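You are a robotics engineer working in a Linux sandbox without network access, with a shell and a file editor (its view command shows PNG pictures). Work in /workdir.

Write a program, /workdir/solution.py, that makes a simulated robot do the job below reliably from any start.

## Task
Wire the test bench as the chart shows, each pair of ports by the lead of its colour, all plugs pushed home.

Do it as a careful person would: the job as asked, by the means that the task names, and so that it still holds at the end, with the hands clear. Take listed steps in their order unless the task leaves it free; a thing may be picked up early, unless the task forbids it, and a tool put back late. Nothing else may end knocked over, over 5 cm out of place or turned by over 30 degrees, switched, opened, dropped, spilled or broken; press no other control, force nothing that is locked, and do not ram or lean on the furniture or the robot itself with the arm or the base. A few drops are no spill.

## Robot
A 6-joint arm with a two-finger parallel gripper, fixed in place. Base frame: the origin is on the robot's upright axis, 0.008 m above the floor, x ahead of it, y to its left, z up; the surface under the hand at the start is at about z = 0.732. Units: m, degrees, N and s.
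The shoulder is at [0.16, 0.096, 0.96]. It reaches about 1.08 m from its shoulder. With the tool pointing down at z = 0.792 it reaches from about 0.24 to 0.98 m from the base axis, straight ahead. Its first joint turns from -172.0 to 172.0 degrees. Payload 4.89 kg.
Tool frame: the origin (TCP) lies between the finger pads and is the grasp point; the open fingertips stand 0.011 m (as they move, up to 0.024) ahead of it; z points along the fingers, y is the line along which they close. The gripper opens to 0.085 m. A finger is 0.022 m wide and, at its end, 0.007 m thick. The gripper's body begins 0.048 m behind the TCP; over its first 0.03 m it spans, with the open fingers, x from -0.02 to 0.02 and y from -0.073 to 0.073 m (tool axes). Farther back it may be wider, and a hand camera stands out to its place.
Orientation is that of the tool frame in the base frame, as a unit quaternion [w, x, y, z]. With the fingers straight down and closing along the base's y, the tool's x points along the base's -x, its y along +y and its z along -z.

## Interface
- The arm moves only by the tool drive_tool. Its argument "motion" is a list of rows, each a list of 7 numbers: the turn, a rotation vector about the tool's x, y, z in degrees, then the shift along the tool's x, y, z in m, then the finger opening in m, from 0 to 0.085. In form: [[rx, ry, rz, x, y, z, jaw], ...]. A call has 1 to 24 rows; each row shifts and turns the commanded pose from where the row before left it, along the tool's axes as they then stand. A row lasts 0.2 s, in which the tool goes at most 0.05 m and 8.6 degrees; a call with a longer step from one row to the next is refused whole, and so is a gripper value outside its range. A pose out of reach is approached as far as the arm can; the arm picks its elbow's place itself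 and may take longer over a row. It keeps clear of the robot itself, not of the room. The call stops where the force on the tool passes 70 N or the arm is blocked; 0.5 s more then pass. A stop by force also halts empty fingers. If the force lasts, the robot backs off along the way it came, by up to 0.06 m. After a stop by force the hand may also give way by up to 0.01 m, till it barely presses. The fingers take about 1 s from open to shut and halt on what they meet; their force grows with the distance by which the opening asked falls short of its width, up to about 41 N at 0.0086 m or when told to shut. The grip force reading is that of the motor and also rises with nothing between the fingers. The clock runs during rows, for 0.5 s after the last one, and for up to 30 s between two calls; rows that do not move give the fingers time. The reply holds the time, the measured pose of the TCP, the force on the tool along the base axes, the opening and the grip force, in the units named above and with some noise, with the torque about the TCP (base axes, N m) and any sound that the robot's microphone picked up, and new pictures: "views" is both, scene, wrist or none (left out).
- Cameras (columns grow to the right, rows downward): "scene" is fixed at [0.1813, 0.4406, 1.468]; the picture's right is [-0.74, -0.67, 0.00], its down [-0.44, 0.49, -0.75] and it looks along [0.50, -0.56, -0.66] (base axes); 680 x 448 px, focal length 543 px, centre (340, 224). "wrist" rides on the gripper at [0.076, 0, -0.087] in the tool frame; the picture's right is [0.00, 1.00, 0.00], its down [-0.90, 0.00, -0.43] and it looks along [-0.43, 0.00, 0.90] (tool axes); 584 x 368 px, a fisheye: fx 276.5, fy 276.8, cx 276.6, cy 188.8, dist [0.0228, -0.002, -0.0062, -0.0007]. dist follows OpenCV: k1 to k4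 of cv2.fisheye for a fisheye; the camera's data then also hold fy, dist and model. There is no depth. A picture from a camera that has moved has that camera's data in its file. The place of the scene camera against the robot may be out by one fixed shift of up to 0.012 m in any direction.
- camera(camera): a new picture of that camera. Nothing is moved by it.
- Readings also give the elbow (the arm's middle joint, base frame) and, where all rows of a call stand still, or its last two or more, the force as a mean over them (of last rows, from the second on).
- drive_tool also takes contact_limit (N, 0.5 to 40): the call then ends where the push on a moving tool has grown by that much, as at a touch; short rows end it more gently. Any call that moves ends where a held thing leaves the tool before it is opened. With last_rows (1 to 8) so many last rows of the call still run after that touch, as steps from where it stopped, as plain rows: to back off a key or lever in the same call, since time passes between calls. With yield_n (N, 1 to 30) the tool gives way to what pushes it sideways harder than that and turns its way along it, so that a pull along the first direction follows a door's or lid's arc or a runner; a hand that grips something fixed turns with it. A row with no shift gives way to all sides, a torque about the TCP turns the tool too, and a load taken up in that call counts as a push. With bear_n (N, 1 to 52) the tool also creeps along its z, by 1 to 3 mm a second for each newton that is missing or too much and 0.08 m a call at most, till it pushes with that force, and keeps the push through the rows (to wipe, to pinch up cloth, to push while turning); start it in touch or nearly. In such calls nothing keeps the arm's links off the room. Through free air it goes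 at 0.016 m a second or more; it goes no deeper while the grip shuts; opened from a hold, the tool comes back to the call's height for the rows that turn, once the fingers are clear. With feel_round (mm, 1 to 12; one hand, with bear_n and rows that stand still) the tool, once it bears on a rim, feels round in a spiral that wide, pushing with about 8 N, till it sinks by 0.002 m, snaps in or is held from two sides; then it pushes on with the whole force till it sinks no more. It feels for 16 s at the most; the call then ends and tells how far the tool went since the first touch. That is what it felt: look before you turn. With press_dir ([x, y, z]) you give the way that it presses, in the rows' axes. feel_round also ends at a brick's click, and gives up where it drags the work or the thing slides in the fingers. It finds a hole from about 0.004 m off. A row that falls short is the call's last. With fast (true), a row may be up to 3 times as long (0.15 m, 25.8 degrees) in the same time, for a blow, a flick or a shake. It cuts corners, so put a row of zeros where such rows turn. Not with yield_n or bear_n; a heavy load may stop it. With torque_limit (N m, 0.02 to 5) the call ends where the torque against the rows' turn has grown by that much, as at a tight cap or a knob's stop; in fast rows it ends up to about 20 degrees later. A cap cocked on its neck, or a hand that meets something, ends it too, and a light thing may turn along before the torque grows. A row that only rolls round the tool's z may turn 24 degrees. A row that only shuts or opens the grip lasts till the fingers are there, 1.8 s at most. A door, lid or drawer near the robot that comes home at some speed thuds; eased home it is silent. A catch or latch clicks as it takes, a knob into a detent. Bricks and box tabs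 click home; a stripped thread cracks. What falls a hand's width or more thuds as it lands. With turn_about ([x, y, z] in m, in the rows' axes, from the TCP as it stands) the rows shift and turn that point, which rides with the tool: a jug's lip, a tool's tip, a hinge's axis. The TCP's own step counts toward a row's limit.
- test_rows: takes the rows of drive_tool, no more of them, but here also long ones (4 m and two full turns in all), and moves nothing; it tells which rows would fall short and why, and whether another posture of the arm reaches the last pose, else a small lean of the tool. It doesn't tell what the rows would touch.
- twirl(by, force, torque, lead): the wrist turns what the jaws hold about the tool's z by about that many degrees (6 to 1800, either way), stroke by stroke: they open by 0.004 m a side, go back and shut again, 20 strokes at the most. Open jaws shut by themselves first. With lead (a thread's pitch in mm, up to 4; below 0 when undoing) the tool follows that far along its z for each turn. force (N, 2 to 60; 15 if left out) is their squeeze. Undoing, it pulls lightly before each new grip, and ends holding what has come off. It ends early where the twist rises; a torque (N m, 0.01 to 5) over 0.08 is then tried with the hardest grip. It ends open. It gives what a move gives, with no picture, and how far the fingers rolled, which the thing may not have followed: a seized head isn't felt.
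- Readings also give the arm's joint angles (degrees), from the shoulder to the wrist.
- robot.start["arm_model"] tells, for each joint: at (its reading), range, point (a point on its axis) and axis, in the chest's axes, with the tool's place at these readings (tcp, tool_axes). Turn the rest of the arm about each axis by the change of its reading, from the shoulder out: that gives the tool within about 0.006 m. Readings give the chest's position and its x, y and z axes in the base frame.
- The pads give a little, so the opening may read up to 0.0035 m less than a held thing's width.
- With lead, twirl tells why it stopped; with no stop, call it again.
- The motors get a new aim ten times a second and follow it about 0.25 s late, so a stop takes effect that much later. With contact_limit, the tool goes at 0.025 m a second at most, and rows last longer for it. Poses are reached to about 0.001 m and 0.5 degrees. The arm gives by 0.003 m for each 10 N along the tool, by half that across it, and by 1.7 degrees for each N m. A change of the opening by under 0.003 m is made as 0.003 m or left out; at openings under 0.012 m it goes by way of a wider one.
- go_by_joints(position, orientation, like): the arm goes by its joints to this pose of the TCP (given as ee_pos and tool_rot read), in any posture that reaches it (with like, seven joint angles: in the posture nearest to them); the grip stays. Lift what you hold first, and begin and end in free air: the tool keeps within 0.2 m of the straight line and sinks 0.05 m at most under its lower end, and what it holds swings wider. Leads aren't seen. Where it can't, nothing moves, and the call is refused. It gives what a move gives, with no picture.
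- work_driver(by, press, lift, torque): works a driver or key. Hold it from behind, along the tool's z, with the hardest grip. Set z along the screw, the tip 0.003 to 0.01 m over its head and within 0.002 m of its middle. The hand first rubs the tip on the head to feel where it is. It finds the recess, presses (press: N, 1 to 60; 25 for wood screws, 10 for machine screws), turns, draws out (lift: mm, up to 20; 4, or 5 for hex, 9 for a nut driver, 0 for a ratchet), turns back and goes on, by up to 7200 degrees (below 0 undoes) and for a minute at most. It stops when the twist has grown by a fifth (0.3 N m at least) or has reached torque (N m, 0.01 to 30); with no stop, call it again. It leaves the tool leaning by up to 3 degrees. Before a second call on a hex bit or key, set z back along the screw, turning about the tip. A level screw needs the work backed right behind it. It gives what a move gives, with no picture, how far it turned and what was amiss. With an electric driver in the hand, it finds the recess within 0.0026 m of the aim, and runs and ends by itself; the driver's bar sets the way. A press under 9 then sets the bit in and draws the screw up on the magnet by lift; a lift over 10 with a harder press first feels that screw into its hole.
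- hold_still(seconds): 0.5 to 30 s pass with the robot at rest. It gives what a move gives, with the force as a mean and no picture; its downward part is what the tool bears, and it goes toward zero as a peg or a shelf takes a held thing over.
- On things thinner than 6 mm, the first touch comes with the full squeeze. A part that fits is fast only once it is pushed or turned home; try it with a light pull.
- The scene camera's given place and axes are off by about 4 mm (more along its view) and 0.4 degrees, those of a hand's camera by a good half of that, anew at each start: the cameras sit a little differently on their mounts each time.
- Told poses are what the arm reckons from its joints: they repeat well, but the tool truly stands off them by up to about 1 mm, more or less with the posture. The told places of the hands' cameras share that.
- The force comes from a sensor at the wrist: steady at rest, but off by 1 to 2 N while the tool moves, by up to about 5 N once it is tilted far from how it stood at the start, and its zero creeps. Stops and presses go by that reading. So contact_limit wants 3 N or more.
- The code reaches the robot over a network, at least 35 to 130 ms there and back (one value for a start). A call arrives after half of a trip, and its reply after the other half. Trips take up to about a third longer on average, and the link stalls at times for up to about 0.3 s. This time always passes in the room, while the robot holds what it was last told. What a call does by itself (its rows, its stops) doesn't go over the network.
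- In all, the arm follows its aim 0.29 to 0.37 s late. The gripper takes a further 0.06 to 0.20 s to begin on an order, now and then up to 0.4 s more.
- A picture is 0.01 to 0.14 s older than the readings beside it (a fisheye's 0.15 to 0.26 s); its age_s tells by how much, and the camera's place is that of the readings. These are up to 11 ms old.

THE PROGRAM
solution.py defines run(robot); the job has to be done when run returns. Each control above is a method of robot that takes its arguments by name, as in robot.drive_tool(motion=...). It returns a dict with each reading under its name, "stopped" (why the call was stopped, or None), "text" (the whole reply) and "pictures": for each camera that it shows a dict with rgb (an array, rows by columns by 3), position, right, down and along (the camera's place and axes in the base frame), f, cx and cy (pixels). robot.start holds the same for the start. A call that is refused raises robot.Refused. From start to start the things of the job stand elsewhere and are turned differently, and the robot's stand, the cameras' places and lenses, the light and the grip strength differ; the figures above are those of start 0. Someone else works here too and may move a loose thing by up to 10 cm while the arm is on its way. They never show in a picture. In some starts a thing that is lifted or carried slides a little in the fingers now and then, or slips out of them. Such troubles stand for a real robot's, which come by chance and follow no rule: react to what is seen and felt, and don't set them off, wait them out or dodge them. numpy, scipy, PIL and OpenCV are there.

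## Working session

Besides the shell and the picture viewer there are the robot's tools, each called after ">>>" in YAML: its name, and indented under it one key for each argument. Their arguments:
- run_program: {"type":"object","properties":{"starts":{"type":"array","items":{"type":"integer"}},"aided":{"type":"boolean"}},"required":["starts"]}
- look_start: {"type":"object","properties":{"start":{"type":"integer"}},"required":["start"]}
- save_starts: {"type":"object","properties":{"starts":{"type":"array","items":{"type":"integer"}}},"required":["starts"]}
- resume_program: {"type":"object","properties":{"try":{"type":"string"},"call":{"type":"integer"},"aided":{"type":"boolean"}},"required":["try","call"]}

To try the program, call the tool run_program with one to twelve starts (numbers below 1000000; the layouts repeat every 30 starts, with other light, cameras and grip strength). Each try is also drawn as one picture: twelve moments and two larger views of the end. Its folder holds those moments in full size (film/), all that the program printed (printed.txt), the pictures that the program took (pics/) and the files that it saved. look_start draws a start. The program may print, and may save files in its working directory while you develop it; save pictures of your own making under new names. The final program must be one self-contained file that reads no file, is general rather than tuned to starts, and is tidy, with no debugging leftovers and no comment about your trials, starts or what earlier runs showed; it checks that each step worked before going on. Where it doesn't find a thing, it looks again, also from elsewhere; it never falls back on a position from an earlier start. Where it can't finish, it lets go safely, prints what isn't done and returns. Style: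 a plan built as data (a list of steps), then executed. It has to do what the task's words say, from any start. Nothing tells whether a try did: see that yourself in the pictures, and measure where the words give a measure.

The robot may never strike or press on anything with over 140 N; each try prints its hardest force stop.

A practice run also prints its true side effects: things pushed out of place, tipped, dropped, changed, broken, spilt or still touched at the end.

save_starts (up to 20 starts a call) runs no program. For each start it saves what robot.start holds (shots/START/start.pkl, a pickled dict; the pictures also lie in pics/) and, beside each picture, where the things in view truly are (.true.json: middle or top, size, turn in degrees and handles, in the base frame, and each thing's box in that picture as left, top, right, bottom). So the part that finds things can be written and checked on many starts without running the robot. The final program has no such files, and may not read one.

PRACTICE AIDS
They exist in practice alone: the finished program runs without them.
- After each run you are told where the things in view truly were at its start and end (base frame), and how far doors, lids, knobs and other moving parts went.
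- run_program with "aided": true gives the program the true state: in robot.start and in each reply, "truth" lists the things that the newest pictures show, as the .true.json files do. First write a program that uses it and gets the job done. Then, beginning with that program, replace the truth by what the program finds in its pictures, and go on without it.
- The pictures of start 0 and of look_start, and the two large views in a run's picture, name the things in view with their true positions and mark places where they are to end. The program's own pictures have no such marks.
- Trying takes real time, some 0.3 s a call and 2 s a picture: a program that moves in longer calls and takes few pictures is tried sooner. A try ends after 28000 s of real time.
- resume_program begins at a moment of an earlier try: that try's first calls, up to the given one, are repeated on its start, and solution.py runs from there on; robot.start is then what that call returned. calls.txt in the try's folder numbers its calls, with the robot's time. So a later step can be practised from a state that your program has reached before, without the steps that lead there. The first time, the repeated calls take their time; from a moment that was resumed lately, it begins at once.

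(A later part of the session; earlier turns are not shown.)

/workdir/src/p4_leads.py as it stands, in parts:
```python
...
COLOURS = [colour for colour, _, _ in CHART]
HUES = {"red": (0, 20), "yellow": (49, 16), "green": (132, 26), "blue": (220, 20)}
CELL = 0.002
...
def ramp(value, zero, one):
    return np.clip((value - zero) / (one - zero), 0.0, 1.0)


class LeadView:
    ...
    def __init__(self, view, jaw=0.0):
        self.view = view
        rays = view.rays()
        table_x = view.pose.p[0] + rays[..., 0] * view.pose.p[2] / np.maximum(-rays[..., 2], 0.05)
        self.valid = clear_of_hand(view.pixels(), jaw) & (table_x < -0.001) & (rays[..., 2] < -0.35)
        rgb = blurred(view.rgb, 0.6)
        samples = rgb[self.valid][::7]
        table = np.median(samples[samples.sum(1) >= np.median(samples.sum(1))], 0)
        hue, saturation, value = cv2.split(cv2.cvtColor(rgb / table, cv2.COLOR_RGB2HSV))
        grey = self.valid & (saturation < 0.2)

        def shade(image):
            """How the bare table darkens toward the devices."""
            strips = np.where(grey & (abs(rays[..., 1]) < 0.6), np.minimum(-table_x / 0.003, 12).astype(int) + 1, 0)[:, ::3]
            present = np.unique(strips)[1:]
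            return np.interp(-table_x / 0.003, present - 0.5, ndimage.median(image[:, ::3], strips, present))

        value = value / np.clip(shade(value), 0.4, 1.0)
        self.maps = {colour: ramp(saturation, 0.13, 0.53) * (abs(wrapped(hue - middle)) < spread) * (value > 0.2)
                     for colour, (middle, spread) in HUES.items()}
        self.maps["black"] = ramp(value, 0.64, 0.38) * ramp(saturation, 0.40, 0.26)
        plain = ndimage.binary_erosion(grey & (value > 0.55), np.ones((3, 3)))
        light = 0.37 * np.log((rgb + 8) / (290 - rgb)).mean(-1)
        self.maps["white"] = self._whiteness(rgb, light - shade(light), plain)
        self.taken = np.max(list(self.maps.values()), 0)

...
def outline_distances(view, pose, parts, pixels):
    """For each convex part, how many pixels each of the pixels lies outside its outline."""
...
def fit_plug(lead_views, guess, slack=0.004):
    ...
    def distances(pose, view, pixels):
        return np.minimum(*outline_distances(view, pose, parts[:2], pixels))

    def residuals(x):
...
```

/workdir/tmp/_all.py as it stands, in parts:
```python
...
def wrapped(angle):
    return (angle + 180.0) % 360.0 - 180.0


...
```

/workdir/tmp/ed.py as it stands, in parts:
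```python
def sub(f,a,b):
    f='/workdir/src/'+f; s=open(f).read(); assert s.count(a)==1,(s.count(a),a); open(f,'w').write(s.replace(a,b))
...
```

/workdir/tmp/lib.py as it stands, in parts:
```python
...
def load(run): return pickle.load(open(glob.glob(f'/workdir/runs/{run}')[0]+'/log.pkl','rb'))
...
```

```bash
cd /workdir && cat src/exp2.py src/dev.py tmp/lib.py tmp/ev.py tmp/show.py tmp/ed.py; ls runs
```

```text
def run(robot):
    arm = Arm(robot)
    arm.frame = spot_bench(View(robot.start['pictures']['scene']), 0.74)
    TAG[0]='far'
    views = [arm.look(Pose([-0.17, y, 0.20], hand_down(h, 35)), jaw=0.0) for y, h in ((-0.3, 0), (-0.05, 0))]
    arm.frame, like = align_fronts(views, arm.frame); print(round(like,3)); assert like > 0.85
    TAG[0]='near'
    views = [arm.look(Pose([x, y, z], hand_down(h, t))) for x, y, z, h, t in
             ((-0.07, 0.08, 0.10, 0, 35), (-0.08, 0.0, 0.11, -35, 25), (-0.06, -0.06, 0.08, 0, 45), (-0.02, -0.15, 0.11, 0, 10), (-0.06, -0.16, 0.10, 35, 30),
              (-0.05, -0.26, 0.08, 0, 45), (-0.05, -0.33, 0.10, -35, 30), (-0.01, -0.41, 0.10, 0, 10), (-0.05, -0.47, 0.08, 0, 40), (-0.05, -0.47, 0.10, 35, 30))]
    for reach in (0.009, 0.004):
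        arm.frame, arm.mount, n = fit_bench(views, arm.frame, arm.mount, reach)
    print(np.round(arm.frame.p, 4), round(heading_of(arm.frame.R[:, 0]), 2), len(n), np.round(arm.mount.p * 1000, 1)); assert len(n) > 25
    TAG[0]='survey'
    for x, y in ((-0.06, -0.5), (-0.15, -0.42), (-0.06, -0.34), (-0.15, -0.26), (-0.06, -0.18), (-0.15, -0.1), (-0.06, -0.02), (-0.15, 0.06), (-0.06, 0.14)):
        arm.look(Pose([x, y, 0.16], hand_down(0, 0)) if y < -0.15 or x < -0.1 else Pose([x - 0.02, y, 0.16], hand_down(0, 0)))
    TAG[0]='touch'
    for y in (-0.1, -0.3):
        arm.look(Pose([-0.05, y, 0.1], hand_down(0, 22)), Pose([-0.028, y, 0.045], hand_down(0, 22)))
        arm.move(arm.aim.shifted(-0.03 * UP), step=0.0015, contact_limit=3)
        print('touch', np.round(arm.pose.outer([0.011, 0, 0.0242]) * 1000, 1), arm.force.round(1))
        arm.move(Pose([-0.05, y, 0.1], hand_down(0, 22)))


# ---- development only
import pickle, time
LOG = []
class Spy:
    def __init__(s, robot):
        s._r = robot; s.start = robot.start; s.Refused = robot.Refused; s.n = 0; s.last = robot.start
    def __getattr__(s, name):
        f = getattr(s._r, name)
        def call(**kw):
            r = f(**kw); s.n += name != 'camera'
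            if 'ee_pos' in r: s.last = r
            for c, pic in (r.get('pictures') or {}).items():
                d = dict(pic); d.update(tag=TAG[0], call=s.n, truth=r.get('truth'), ee_pos=s.last['ee_pos'], tool_rot=s.last['tool_rot'], jaw=s.last['grip_width'], t=s.last['t'])
                if ARM: d.update(frame=(ARM[0].frame.p, ARM[0].frame.R), mount=(ARM[0].mount.p, ARM[0].mount.R))
                LOG.append(d)
            return r
        return call
TAG = ['']; ARM = []
_init = Arm.__init__
def _init2(s, robot):
    _init(s, robot); ARM[:] = [s]
Arm.__init__ = _init2
_run = run
def run(robot):
    t0 = time.time()
    try:
        _run(Spy(robot))
    finally:
        pickle.dump(LOG, open('log.pkl', 'wb'))
        print('real %.0f s' % (time.time() - t0))
import pickle,glob,sys,time
src=''.join(open(f).read() for f in sorted(glob.glob('/workdir/src/p?_*.py')))
open('/workdir/tmp/_all.py','w').write(src)
exec(compile(src,'/workdir/tmp/_all.py','exec'))
np.set_printoptions(suppress=True,linewidth=200)
def load(run): return pickle.load(open(glob.glob(f'/workdir/runs/{run}')[0]+'/log.pkl','rb'))
def save(ims,cols,name='a',scale=1):
    ims=[np.clip(i,0,255).astype(np.uint8) for i in ims]; ims=[np.dstack([i]*3) if i.ndim==2 else i[:,:,::-1] for i in ims]
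    while len(ims)%cols: ims.append(ims[0]*0)
    out=np.vstack([np.hstack(ims[i:i+cols]) for i in range(0,len(ims),cols)])
    if scale!=1: out=cv2.resize(out,None,fx=scale,fy=scale,interpolation=cv2.INTER_AREA if scale<1 else cv2.INTER_CUBIC)
    cv2.imwrite(f'/workdir/tmp/{name}.png',out)
from lib import *
RGB=dict(yellow=(230,200,0),black=(0,0,0),red=(220,30,30),white=(255,255,255),blue=(30,80,230),green=(20,160,50))
def lviews(L,dz=0): return [LeadView(View(p).placed(Pose(*p['frame']).shifted(dz*UP),Pose(*p['mount'])),p['jaw']) for p in L]
def topimg(cells,cols,plugs,sc=1000):
    im=np.full((int(.4*sc),int(.96*sc),3),130,np.uint8)
    def px(P): P=np.atleast_2d(P); return np.rint(np.c_[(.28-P[:,1])*sc,(.01-P[:,0])*sc]).astype(int)
    o=np.argsort(cells[:,2])
    for q,c,z in zip(px(cells[o]),cols[o],cells[o,2]):
        cv2.rectangle(im,(q[0]-1,q[1]-1),(int(q[0]+sc/500-2),int(q[1]+sc/500-2)),RGB[COLOURS[c]] if z<.021 or (q[0]//2+q[1]//2)%2 else (255,0,255),-1)
    for p in plugs:
        s=SHAPES[p.kind]; w=cross_section(p.kind,p.on_edge)[0]/2
        q=px(p.pose.outer([[0,w,0],[s.pin,0,0],[0,-w,0],[-s.length,-w,0],[-s.length,w,0]])); cv2.polylines(im,[q],True,(0,255,255),1)
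        cv2.putText(im,'%.2f'%p.score,tuple(int(v) for v in q[1]+[-12,-4]),0,.35,(0,255,255))
    return im,px
def truth_err(p,T,fr):
    s=SHAPES[p.kind]; c=p.pose.outer((s.pin-s.length)/2*AHEAD)
    T=[t for t in T if t['name']==p.colour+' plug' and abs(t['size'][2]-s.pin-s.length)<.0015]
    if not T: return None
    t=min(T,key=lambda t:np.linalg.norm(fr.inner(t['centre'])-c))
    return np.r_[(c-fr.inner(t['centre']))@p.pose.R*1000,(heading_of((fr@p.pose).R[:,0])-t['yaw'])%180-90,-np.degrees(np.arcsin(p.pose.R[2,0])),t['tilt']-90]
if __name__=='__main__':
  ims=[];E={}
  for s in map(int,sys.argv[1:]):
    L=[p for p in load(f'007_start{s}') if p['tag']=='survey']; t0=time.time()
    V=lviews(L,-.001); t1=time.time(); cells,lk=carve(V); t2=time.time(); col=lk.argmax(1); plugs=[]
    for i,(c,a,b) in enumerate(CHART): plugs+=find_plugs(V,cells[col==i],lk[col==i,i],c,[PORTS[a].kind,PORTS[b].kind])
    print(s,len(cells),len(plugs),np.round([t1-t0,t2-t1,time.time()-t2],1),'min score',round(min(p.score for p in plugs),2))
    T=sum([p['truth'] for p in L],[]); fr=Pose(*L[0]['frame']).shifted(-.001*UP)
    for p in plugs:
        e=truth_err(p,T,fr)
        if e is not None:
            E.setdefault((p.colour,p.kind),[]).append(e)
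            if abs(e[:3]).max()>1.8 or abs(e[3:]).max()>2.5: print('   ',p.colour,p.kind,p.on_edge,round(p.score,2),e.round(1))
    ims.append(topimg(cells,col,plugs)[0])
  for k,e in E.items(): print(k,np.median(e,0).round(1),np.std(e,0).round(1))
  save(ims,2)
import pickle,sys,cv2,numpy as np,glob
# usage: show.py run idx,idx scale cols [crop x0,y0,x1,y1]
run=glob.glob(f'/workdir/runs/{sys.argv[1]}*')[0]
L=pickle.load(open(run+'/log.pkl','rb'))
idx=[int(i) for i in sys.argv[2].split(',')]; sc=float(sys.argv[3]); cols=int(sys.argv[4])
ims=[]
for i in idx:
    im=L[i]['rgb'][:,:,::-1]
    if len(sys.argv)>5:
        x0,y0,x1,y1=map(int,sys.argv[5].split(',')); im=im[y0:y1,x0:x1]
    im=cv2.resize(im,None,fx=sc,fy=sc,interpolation=cv2.INTER_CUBIC); cv2.putText(im,f"{i} {L[i]['tag']}",(5,20),0,.6,(0,0,255),2); ims.append(im)
while len(ims)%cols: ims.append(ims[0]*0)
cv2.imwrite('/workdir/tmp/a.png',np.vstack([np.hstack(ims[i:i+cols]) for i in range(0,len(ims),cols)]))
def sub(f,a,b):
    f='/workdir/src/'+f; s=open(f).read(); assert s.count(a)==1,(s.count(a),a); open(f,'w').write(s.replace(a,b))
def cut(f,a,b,new):
    f='/workdir/src/'+f; s=open(f).read(); assert s.count(a)==1,(s.count(a),a); i=s.index(a); j=s.index(b,i+1) if b else len(s); open(f,'w').write(s[:i]+new+s[j:])
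002_start1
004_start0
005_start0
006_start0
006_start6
007_start1
007_start14
007_start15
007_start20
007_start22
007_start24
007_start4
007_start8
```

View /workdir/start0/pics/000_scene.png

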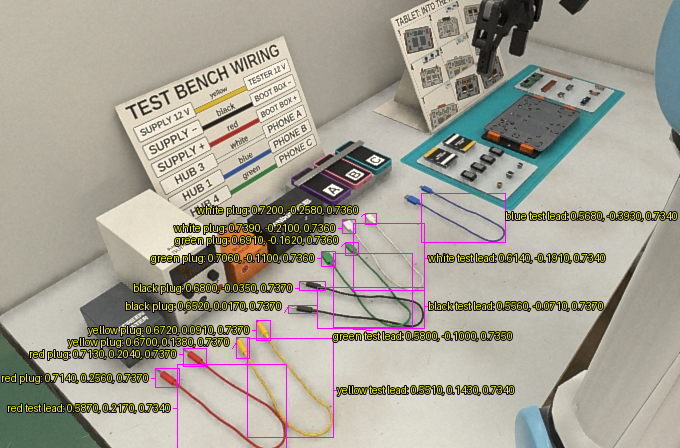

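```bash
cd /workdir/tmp && cat > e1.py <<'EOF'
from ed import *
sub('p4_leads.py','HUES = {"red": (0, 20), "yellow": (49, 16), "green": (132, 26), "blue": (220, 20)}',
 '# Hue, its spread, and the saturation at the lead\'s outline.\nHUES = {"red": (0, 20, 0.34), "yellow": (49, 16, 0.41), "green": (132, 30, 0.21), "blue": (220, 20, 0.35)}')
sub('p4_leads.py','''ramp(saturation, 0.13, 0.53) * (abs(wrapped(hue - middle)) < spread) * (value > 0.2)
                     for colour, (middle, spread) in HUES.items()}''','''ramp(saturation / edge, 0.4, 1.6) * (abs(wrapped(hue - middle)) < spread) * (value > 0.2)
                     for colour, (middle, spread, edge) in HUES.items()}''')
sub('p4_leads.py','''        return np.minimum(*outline_distances(view, pose, parts[:2], pixels))
''','''        return np.minimum(*outline_distances(view, pose, parts[:2], pixels)) + 0.7 * (guess.colour == "white")
''')
EOF
python3 e1.py && cd .. && time python3 tmp/ev.py 1 4 8 14 15 20 22 24
```

```text
1 11687 12 [1.  0.9 2.1] min score 0.89
    green USB-A False 0.95 [ 0.9  0.2 -0.1  0.4 -0.5 -3. ]
    green USB-C False 0.95 [ 1.   0.2 -0.4  0.2  1.1 -3. ]
4 12748 12 [0.9 0.8 2.4] min score 0.87
    black banana False 0.87 [ 0.5  0.2 -2.   1.6  0.4  0. ]
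    white USB-C False 0.9 [ 0.2 -0.5 -0.  -0.3  6.6 -8. ]
8 12455 12 [0.9 0.7 2. ] min score 0.9
    green USB-C False 0.96 [ 0.1  0.1  0.4  0.6  4.  -6. ]
    green USB-A False 0.94 [-0.3  0.5  1.4 -0.4  0.5 -3. ]
14 13323 12 [0.9 0.8 2.3] min score 0.87
    yellow barrel False 0.99 [-1.   0.1 -1.3  0.9  2.  -3. ]
    black banana False 0.95 [-0.9 -1.  -2.1 -0.1  1.4 -2. ]
    red banana False 0.96 [-1.4 -2.   0.3 -0.5 -0.8  0. ]
    red banana False 0.96 [-0.6 -1.9  0.3 -0.7 -0.7  0. ]
15 12911 12 [0.9 0.7 2. ] min score 0.71
    white USB-C False 0.71 [-4.2  0.   0.2  0.1  0.1  0. ]
20 11077 12 [1.  0.8 1.9] min score 0.91
    black banana False 0.97 [ 0.2 -0.1 -1.8 -0.1  0.2  0. ]
    red banana False 0.98 [ 0.6  0.2 -0.5 -0.3  2.5 -3. ]
22 13602 12 [0.9 0.7 2. ] min score 0.89
    white USB-C False 0.89 [ 0.5 -0.5  1.8  0.2  3.4 -3. ]
24 12022 12 [0.8 0.7 2.1] min score 0.9
('yellow', 'barrel') [ 0.5 -0.1 -0.5  0.1 -0.5  0. ] [0.7 0.5 0.5 0.4 0.7 0.8]
('black', 'banana') [ 0.2 -0.4 -1.4 -0.1 -0.3  0. ] [0.6 0.5 0.6 0.6 0.8 0.7]
('red', 'banana') [ 0.2  0.  -0.  -0.1 -0.3  0. ] [0.6 0.8 0.5 0.4 1.  0.8]
('white', 'USB-A') [ 0.1  0.1  1.  -0.   0.4  0. ] [0.6 0.3 0.4 0.3 0.5 0.7]
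('white', 'USB-C') [ 0.1 -0.   1.1  0.   1.2  0. ] [1.6 0.5 0.7 0.4 2.  2.6]
('green', 'USB-A') [ 0.2  0.   0.   0.1 -0.9  0. ] [0.8 0.6 0.6 0.4 0.7 1.3]
('green', 'USB-C') [ 0.9 -0.1 -0.2 -0.1 -0.7  0. ] [0.8 0.5 0.5 0.4 1.6 2.1]
real	0m31.131s
user	0m36.135s
sys	0m1.107s
```

View /workdir/tmp/a.png

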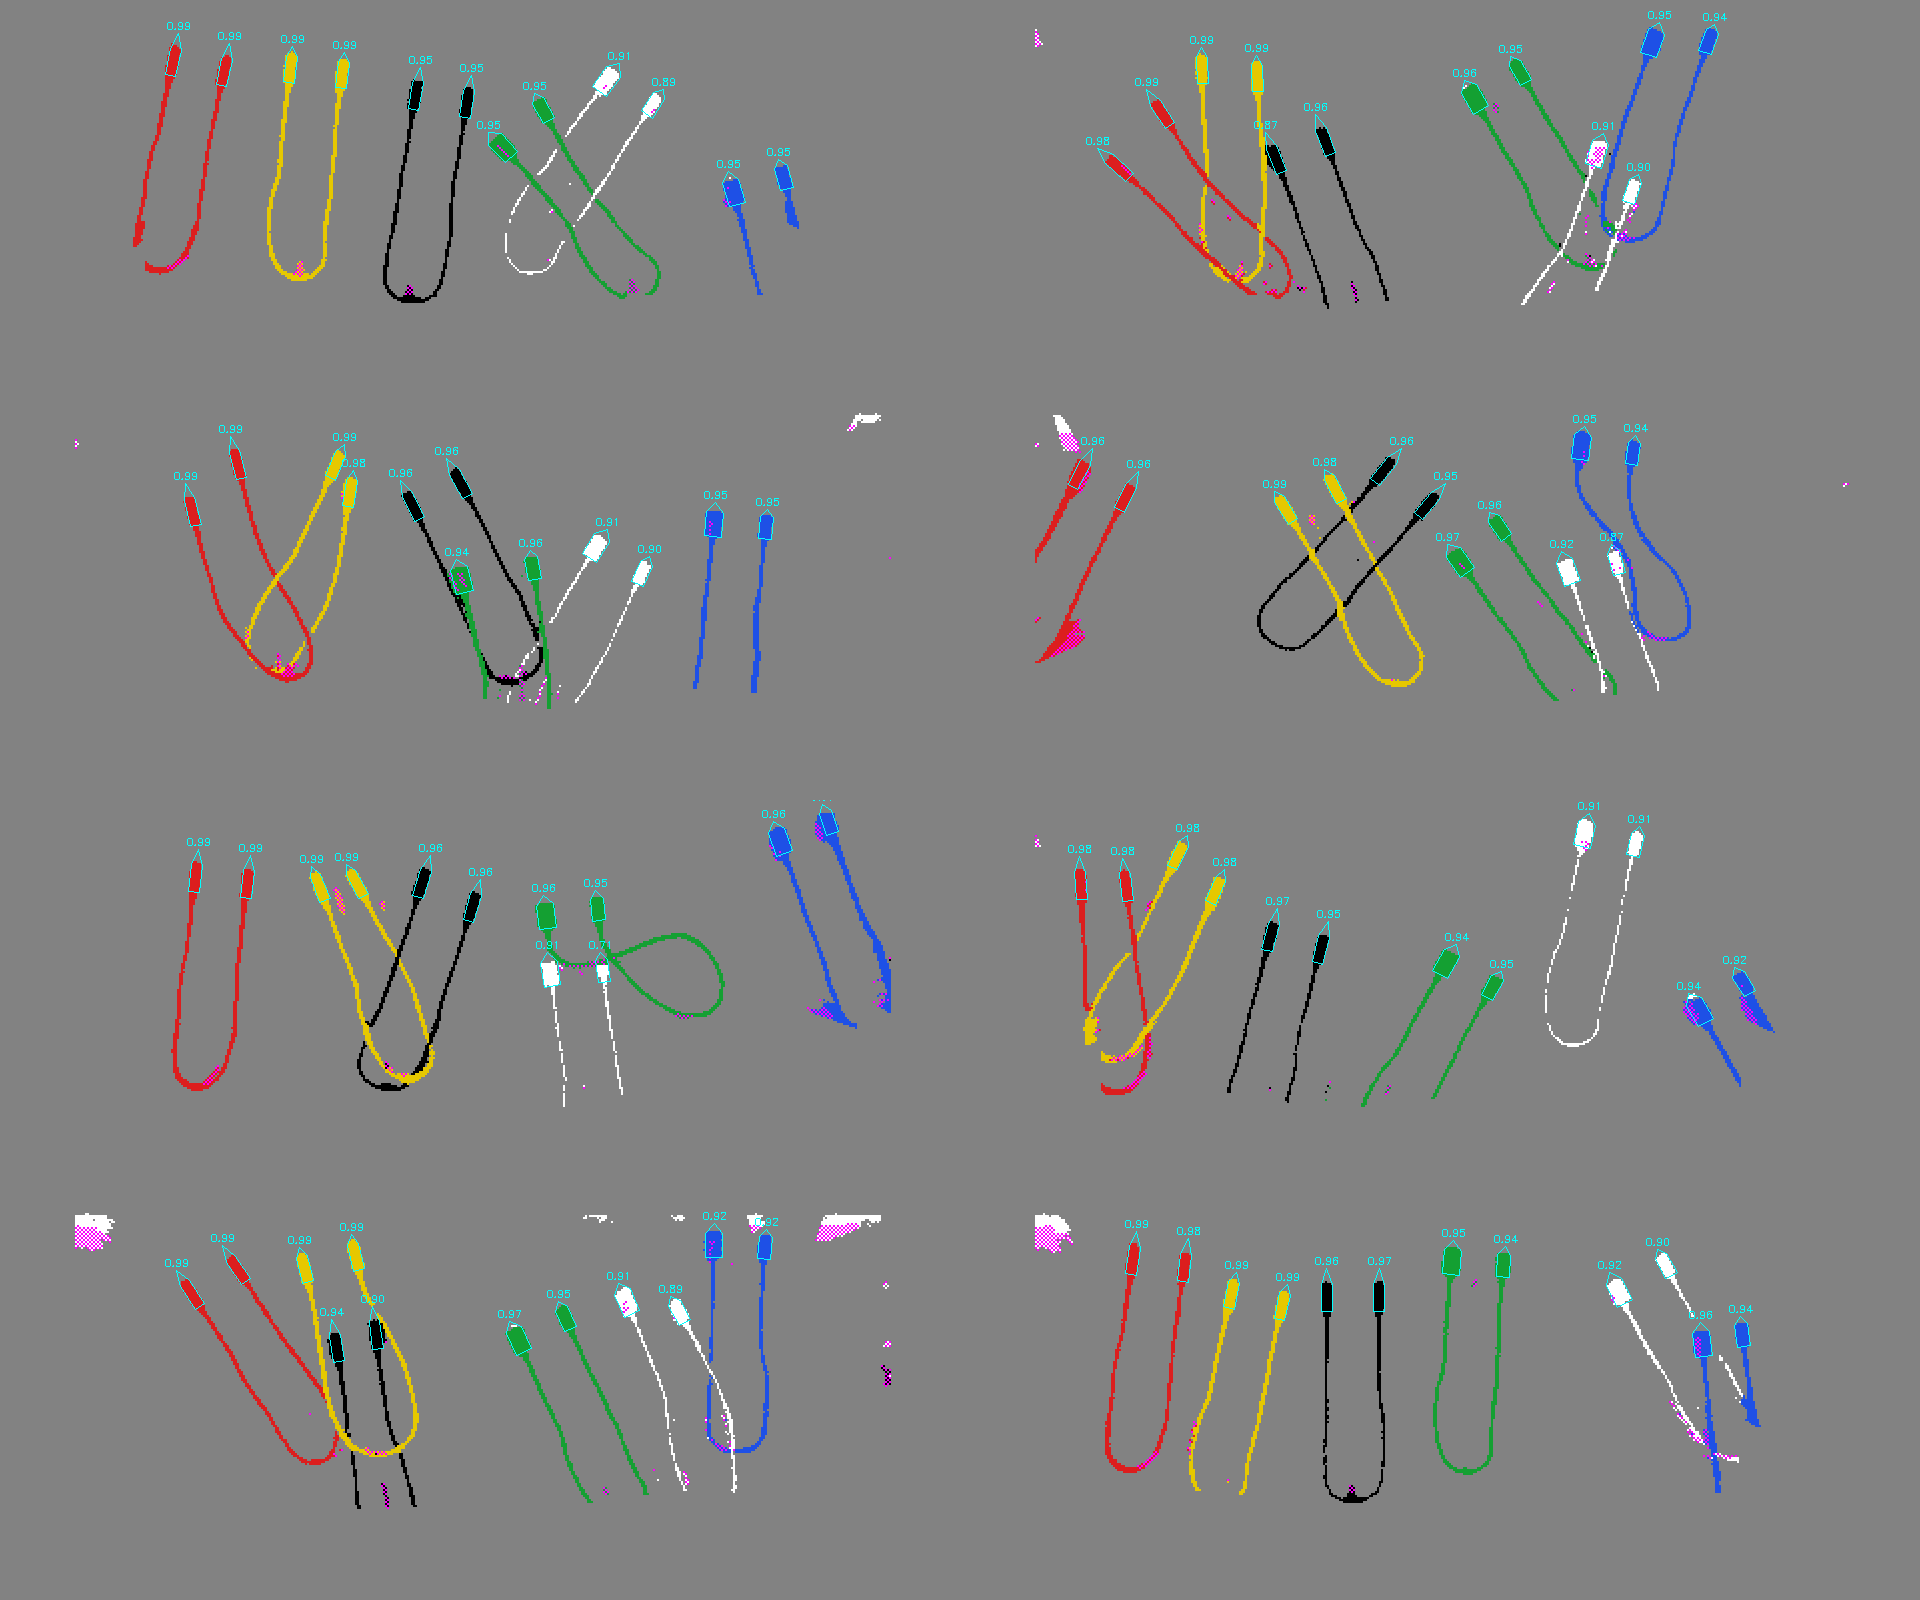

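```bash
cd /workdir && cat src/exp1.py; python3 -c "
import pickle
s=pickle.load(open('shots/5/start.pkl','rb'))
print({k:v for k,v in s.items() if k not in('pictures','text')})"
```

```text
H=1.4; F=np.array([np.cos(np.radians(H)),np.sin(np.radians(H)),0]); Lf=np.array([-F[1],F[0],0]); UP=np.array([0,0,1.])
O=np.array([.7715,.1307,.763]); TABLE=0.7318
PV=dict(T=.115,S12=.036,Sm=0,Sp=-.036,Bp=-.097,Bm=-.133,H1=-.197,H2=-.229,H3=-.261,H4=-.293,A=-.373,B=-.448,C=-.523)
K=dict(A=(.017,.009,.024,.010),C=(.013,.008,.022,.008),ban=(.011,.011,.027,.016),bar=(.011,.011,.027,.009))
def pick(a,col,kind,near,tilt):
    w,h,bl,tl=K[kind]
    a.go([near[0]-0.03,near[1],0.87],attitude(0,0),jaw=0.05)
    T=[t for t in a.snap('look')['truth'] if t['name']==col+' plug' and abs(t['size'][2]-bl-tl)<.0015 and t['centre'][2]<.75]
    t=min(T,key=lambda t:np.hypot(t['centre'][0]-near[0],t['centre'][1]-near[1])); print(t)
    hd=(t['yaw']+90+90)%180-90; f=np.array([np.cos(np.radians(hd)),np.sin(np.radians(hd)),0])
    tip=np.array([*t['centre'][:2],TABLE+h/2])+f*(bl+tl)/2
    R=attitude(hd,tilt); s,c=np.sin(np.radians(tilt)),np.cos(np.radians(tilt))
    p=tip-f*(tl+0.003+.0244*s+.011*c); p[2]=TABLE+0.001+.0244*c+.011*s
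    a.go(p+UP*.03,R,jaw=w+.012,rest=2); a.snap('above')
    a.go(p,step=.01); a.snap('at')
    a.go(jaw=0,rest=2); a.snap('grip')
    off=a.R.T@(tip-a.p); off[1]=0
    a.go(p+UP*.05,step=.02); a.snap('lift')
    return off
def put(a,port,kind,off,tilt,dv=0,dz=0,feel=False):
    w,h,bl,tl=K[kind]
    R=attitude(H,tilt); p=O+Lf*(PV[port]+dv)+UP*dz-R@off
    a.go(p-F*.03+UP*.02,R,step=.03); a.go(p-F*.004,R,step=.01,rest=1); a.snap('pre')
    def rep():
        tip=a.p+a.R@off-O-Lf*PV[port]; print('   TIP',np.round(np.array([tip@F,tip@Lf,tip[2]])*1000,1),a.r['force'],a.r['torque'],{k:v for k,v in a.r.items() if 'ound' in k or 'heard' in k}, a.r['text'].split('chest axes')[1].split('\n')[1:])
    if feel:
        a.go(p+F*.003,step=.002,contact_limit=4); rep()
        a.note(a.robot.drive_tool(motion=[[0]*7]*3,bear_n=30,feel_round=4,press_dir=list(map(float,R.T@F)))); rep(); print(a.r['text'])
        a.cp,a.cR=a.p.copy(),a.R.copy()
    else:
        for d in np.arange(-.002,tl+.012,.001):
            a.go(p+F*d); rep()
            if np.linalg.norm(a.r['force'])>40: break
    a.snap('in')
    a.go(jaw=w+.008,rest=2); rep(); a.snap('open')
    a.go(a.cp-R[:,2]*.04,step=.01); a.snap('off')
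{'stopped': None, 't': 0.0, 'ee_pos': [0.3785, -0.3995, 1.1605], 'tool_rot': [0.0, 0.0, 1.0, 0.0], 'force': [0.0, 0.0, 0.0], 'torque': [0.0, 0.0, 0.0], 'grip_width': 0.0851, 'gripper_force': 0.0, 'joint angles': [-66.7, 0.2, 0.0, 87.3, 87.4, 90.0, -66.7], 'elbow': [0.067, 0.002, 1.385], 'chest position': [-0.0001, 0.0, 0.9601], 'chest axes': [[1.0, 0.0004, 0.0], [-0.0004, 1.0, 0.0], [0.0, 0.0, 1.0]], 'arm_model': {'at': [-66.66, 0.18, 0.0, 87.25, 87.41, 89.99, -66.68], 'range': [[-170.0, 170.0], [-95.0, 112.0], [0.0, 0.0], [2.0, 164.0], [-66.0, 273.0], [-170.0, 170.0], [-175.0, 175.0]], 'point': [[0.06, 0.0, 0.0], [0.1867, 0.0547, 0.0], [0.1867, 0.0547, 0.0], [0.067, 0.0016, 0.425], [0.2221, -0.358, 0.4426], [0.3387, -0.3077, 0.4426], [0.3783, -0.3995, 0.3425]], 'axis': [[0.0, 0.0, 1.0], [0.9182, 0.3961, 0.0], [0.0, 0.0, 0.0], [0.9182, 0.3961, 0.0], [-0.9182, -0.3961, 0.0], [-0.3961, 0.9182, 0.0004], [0.0, 0.0004, -1.0]], 'slides': [False, False, False, False, False, False, False], 'tcp': [0.3783, -0.3994, 0.2005], 'tool_axes': [[-1.0, -0.0002, 0.0], [-0.0002, 1.0, 0.0004], [0.0, 0.0004, -1.0]]}}
```

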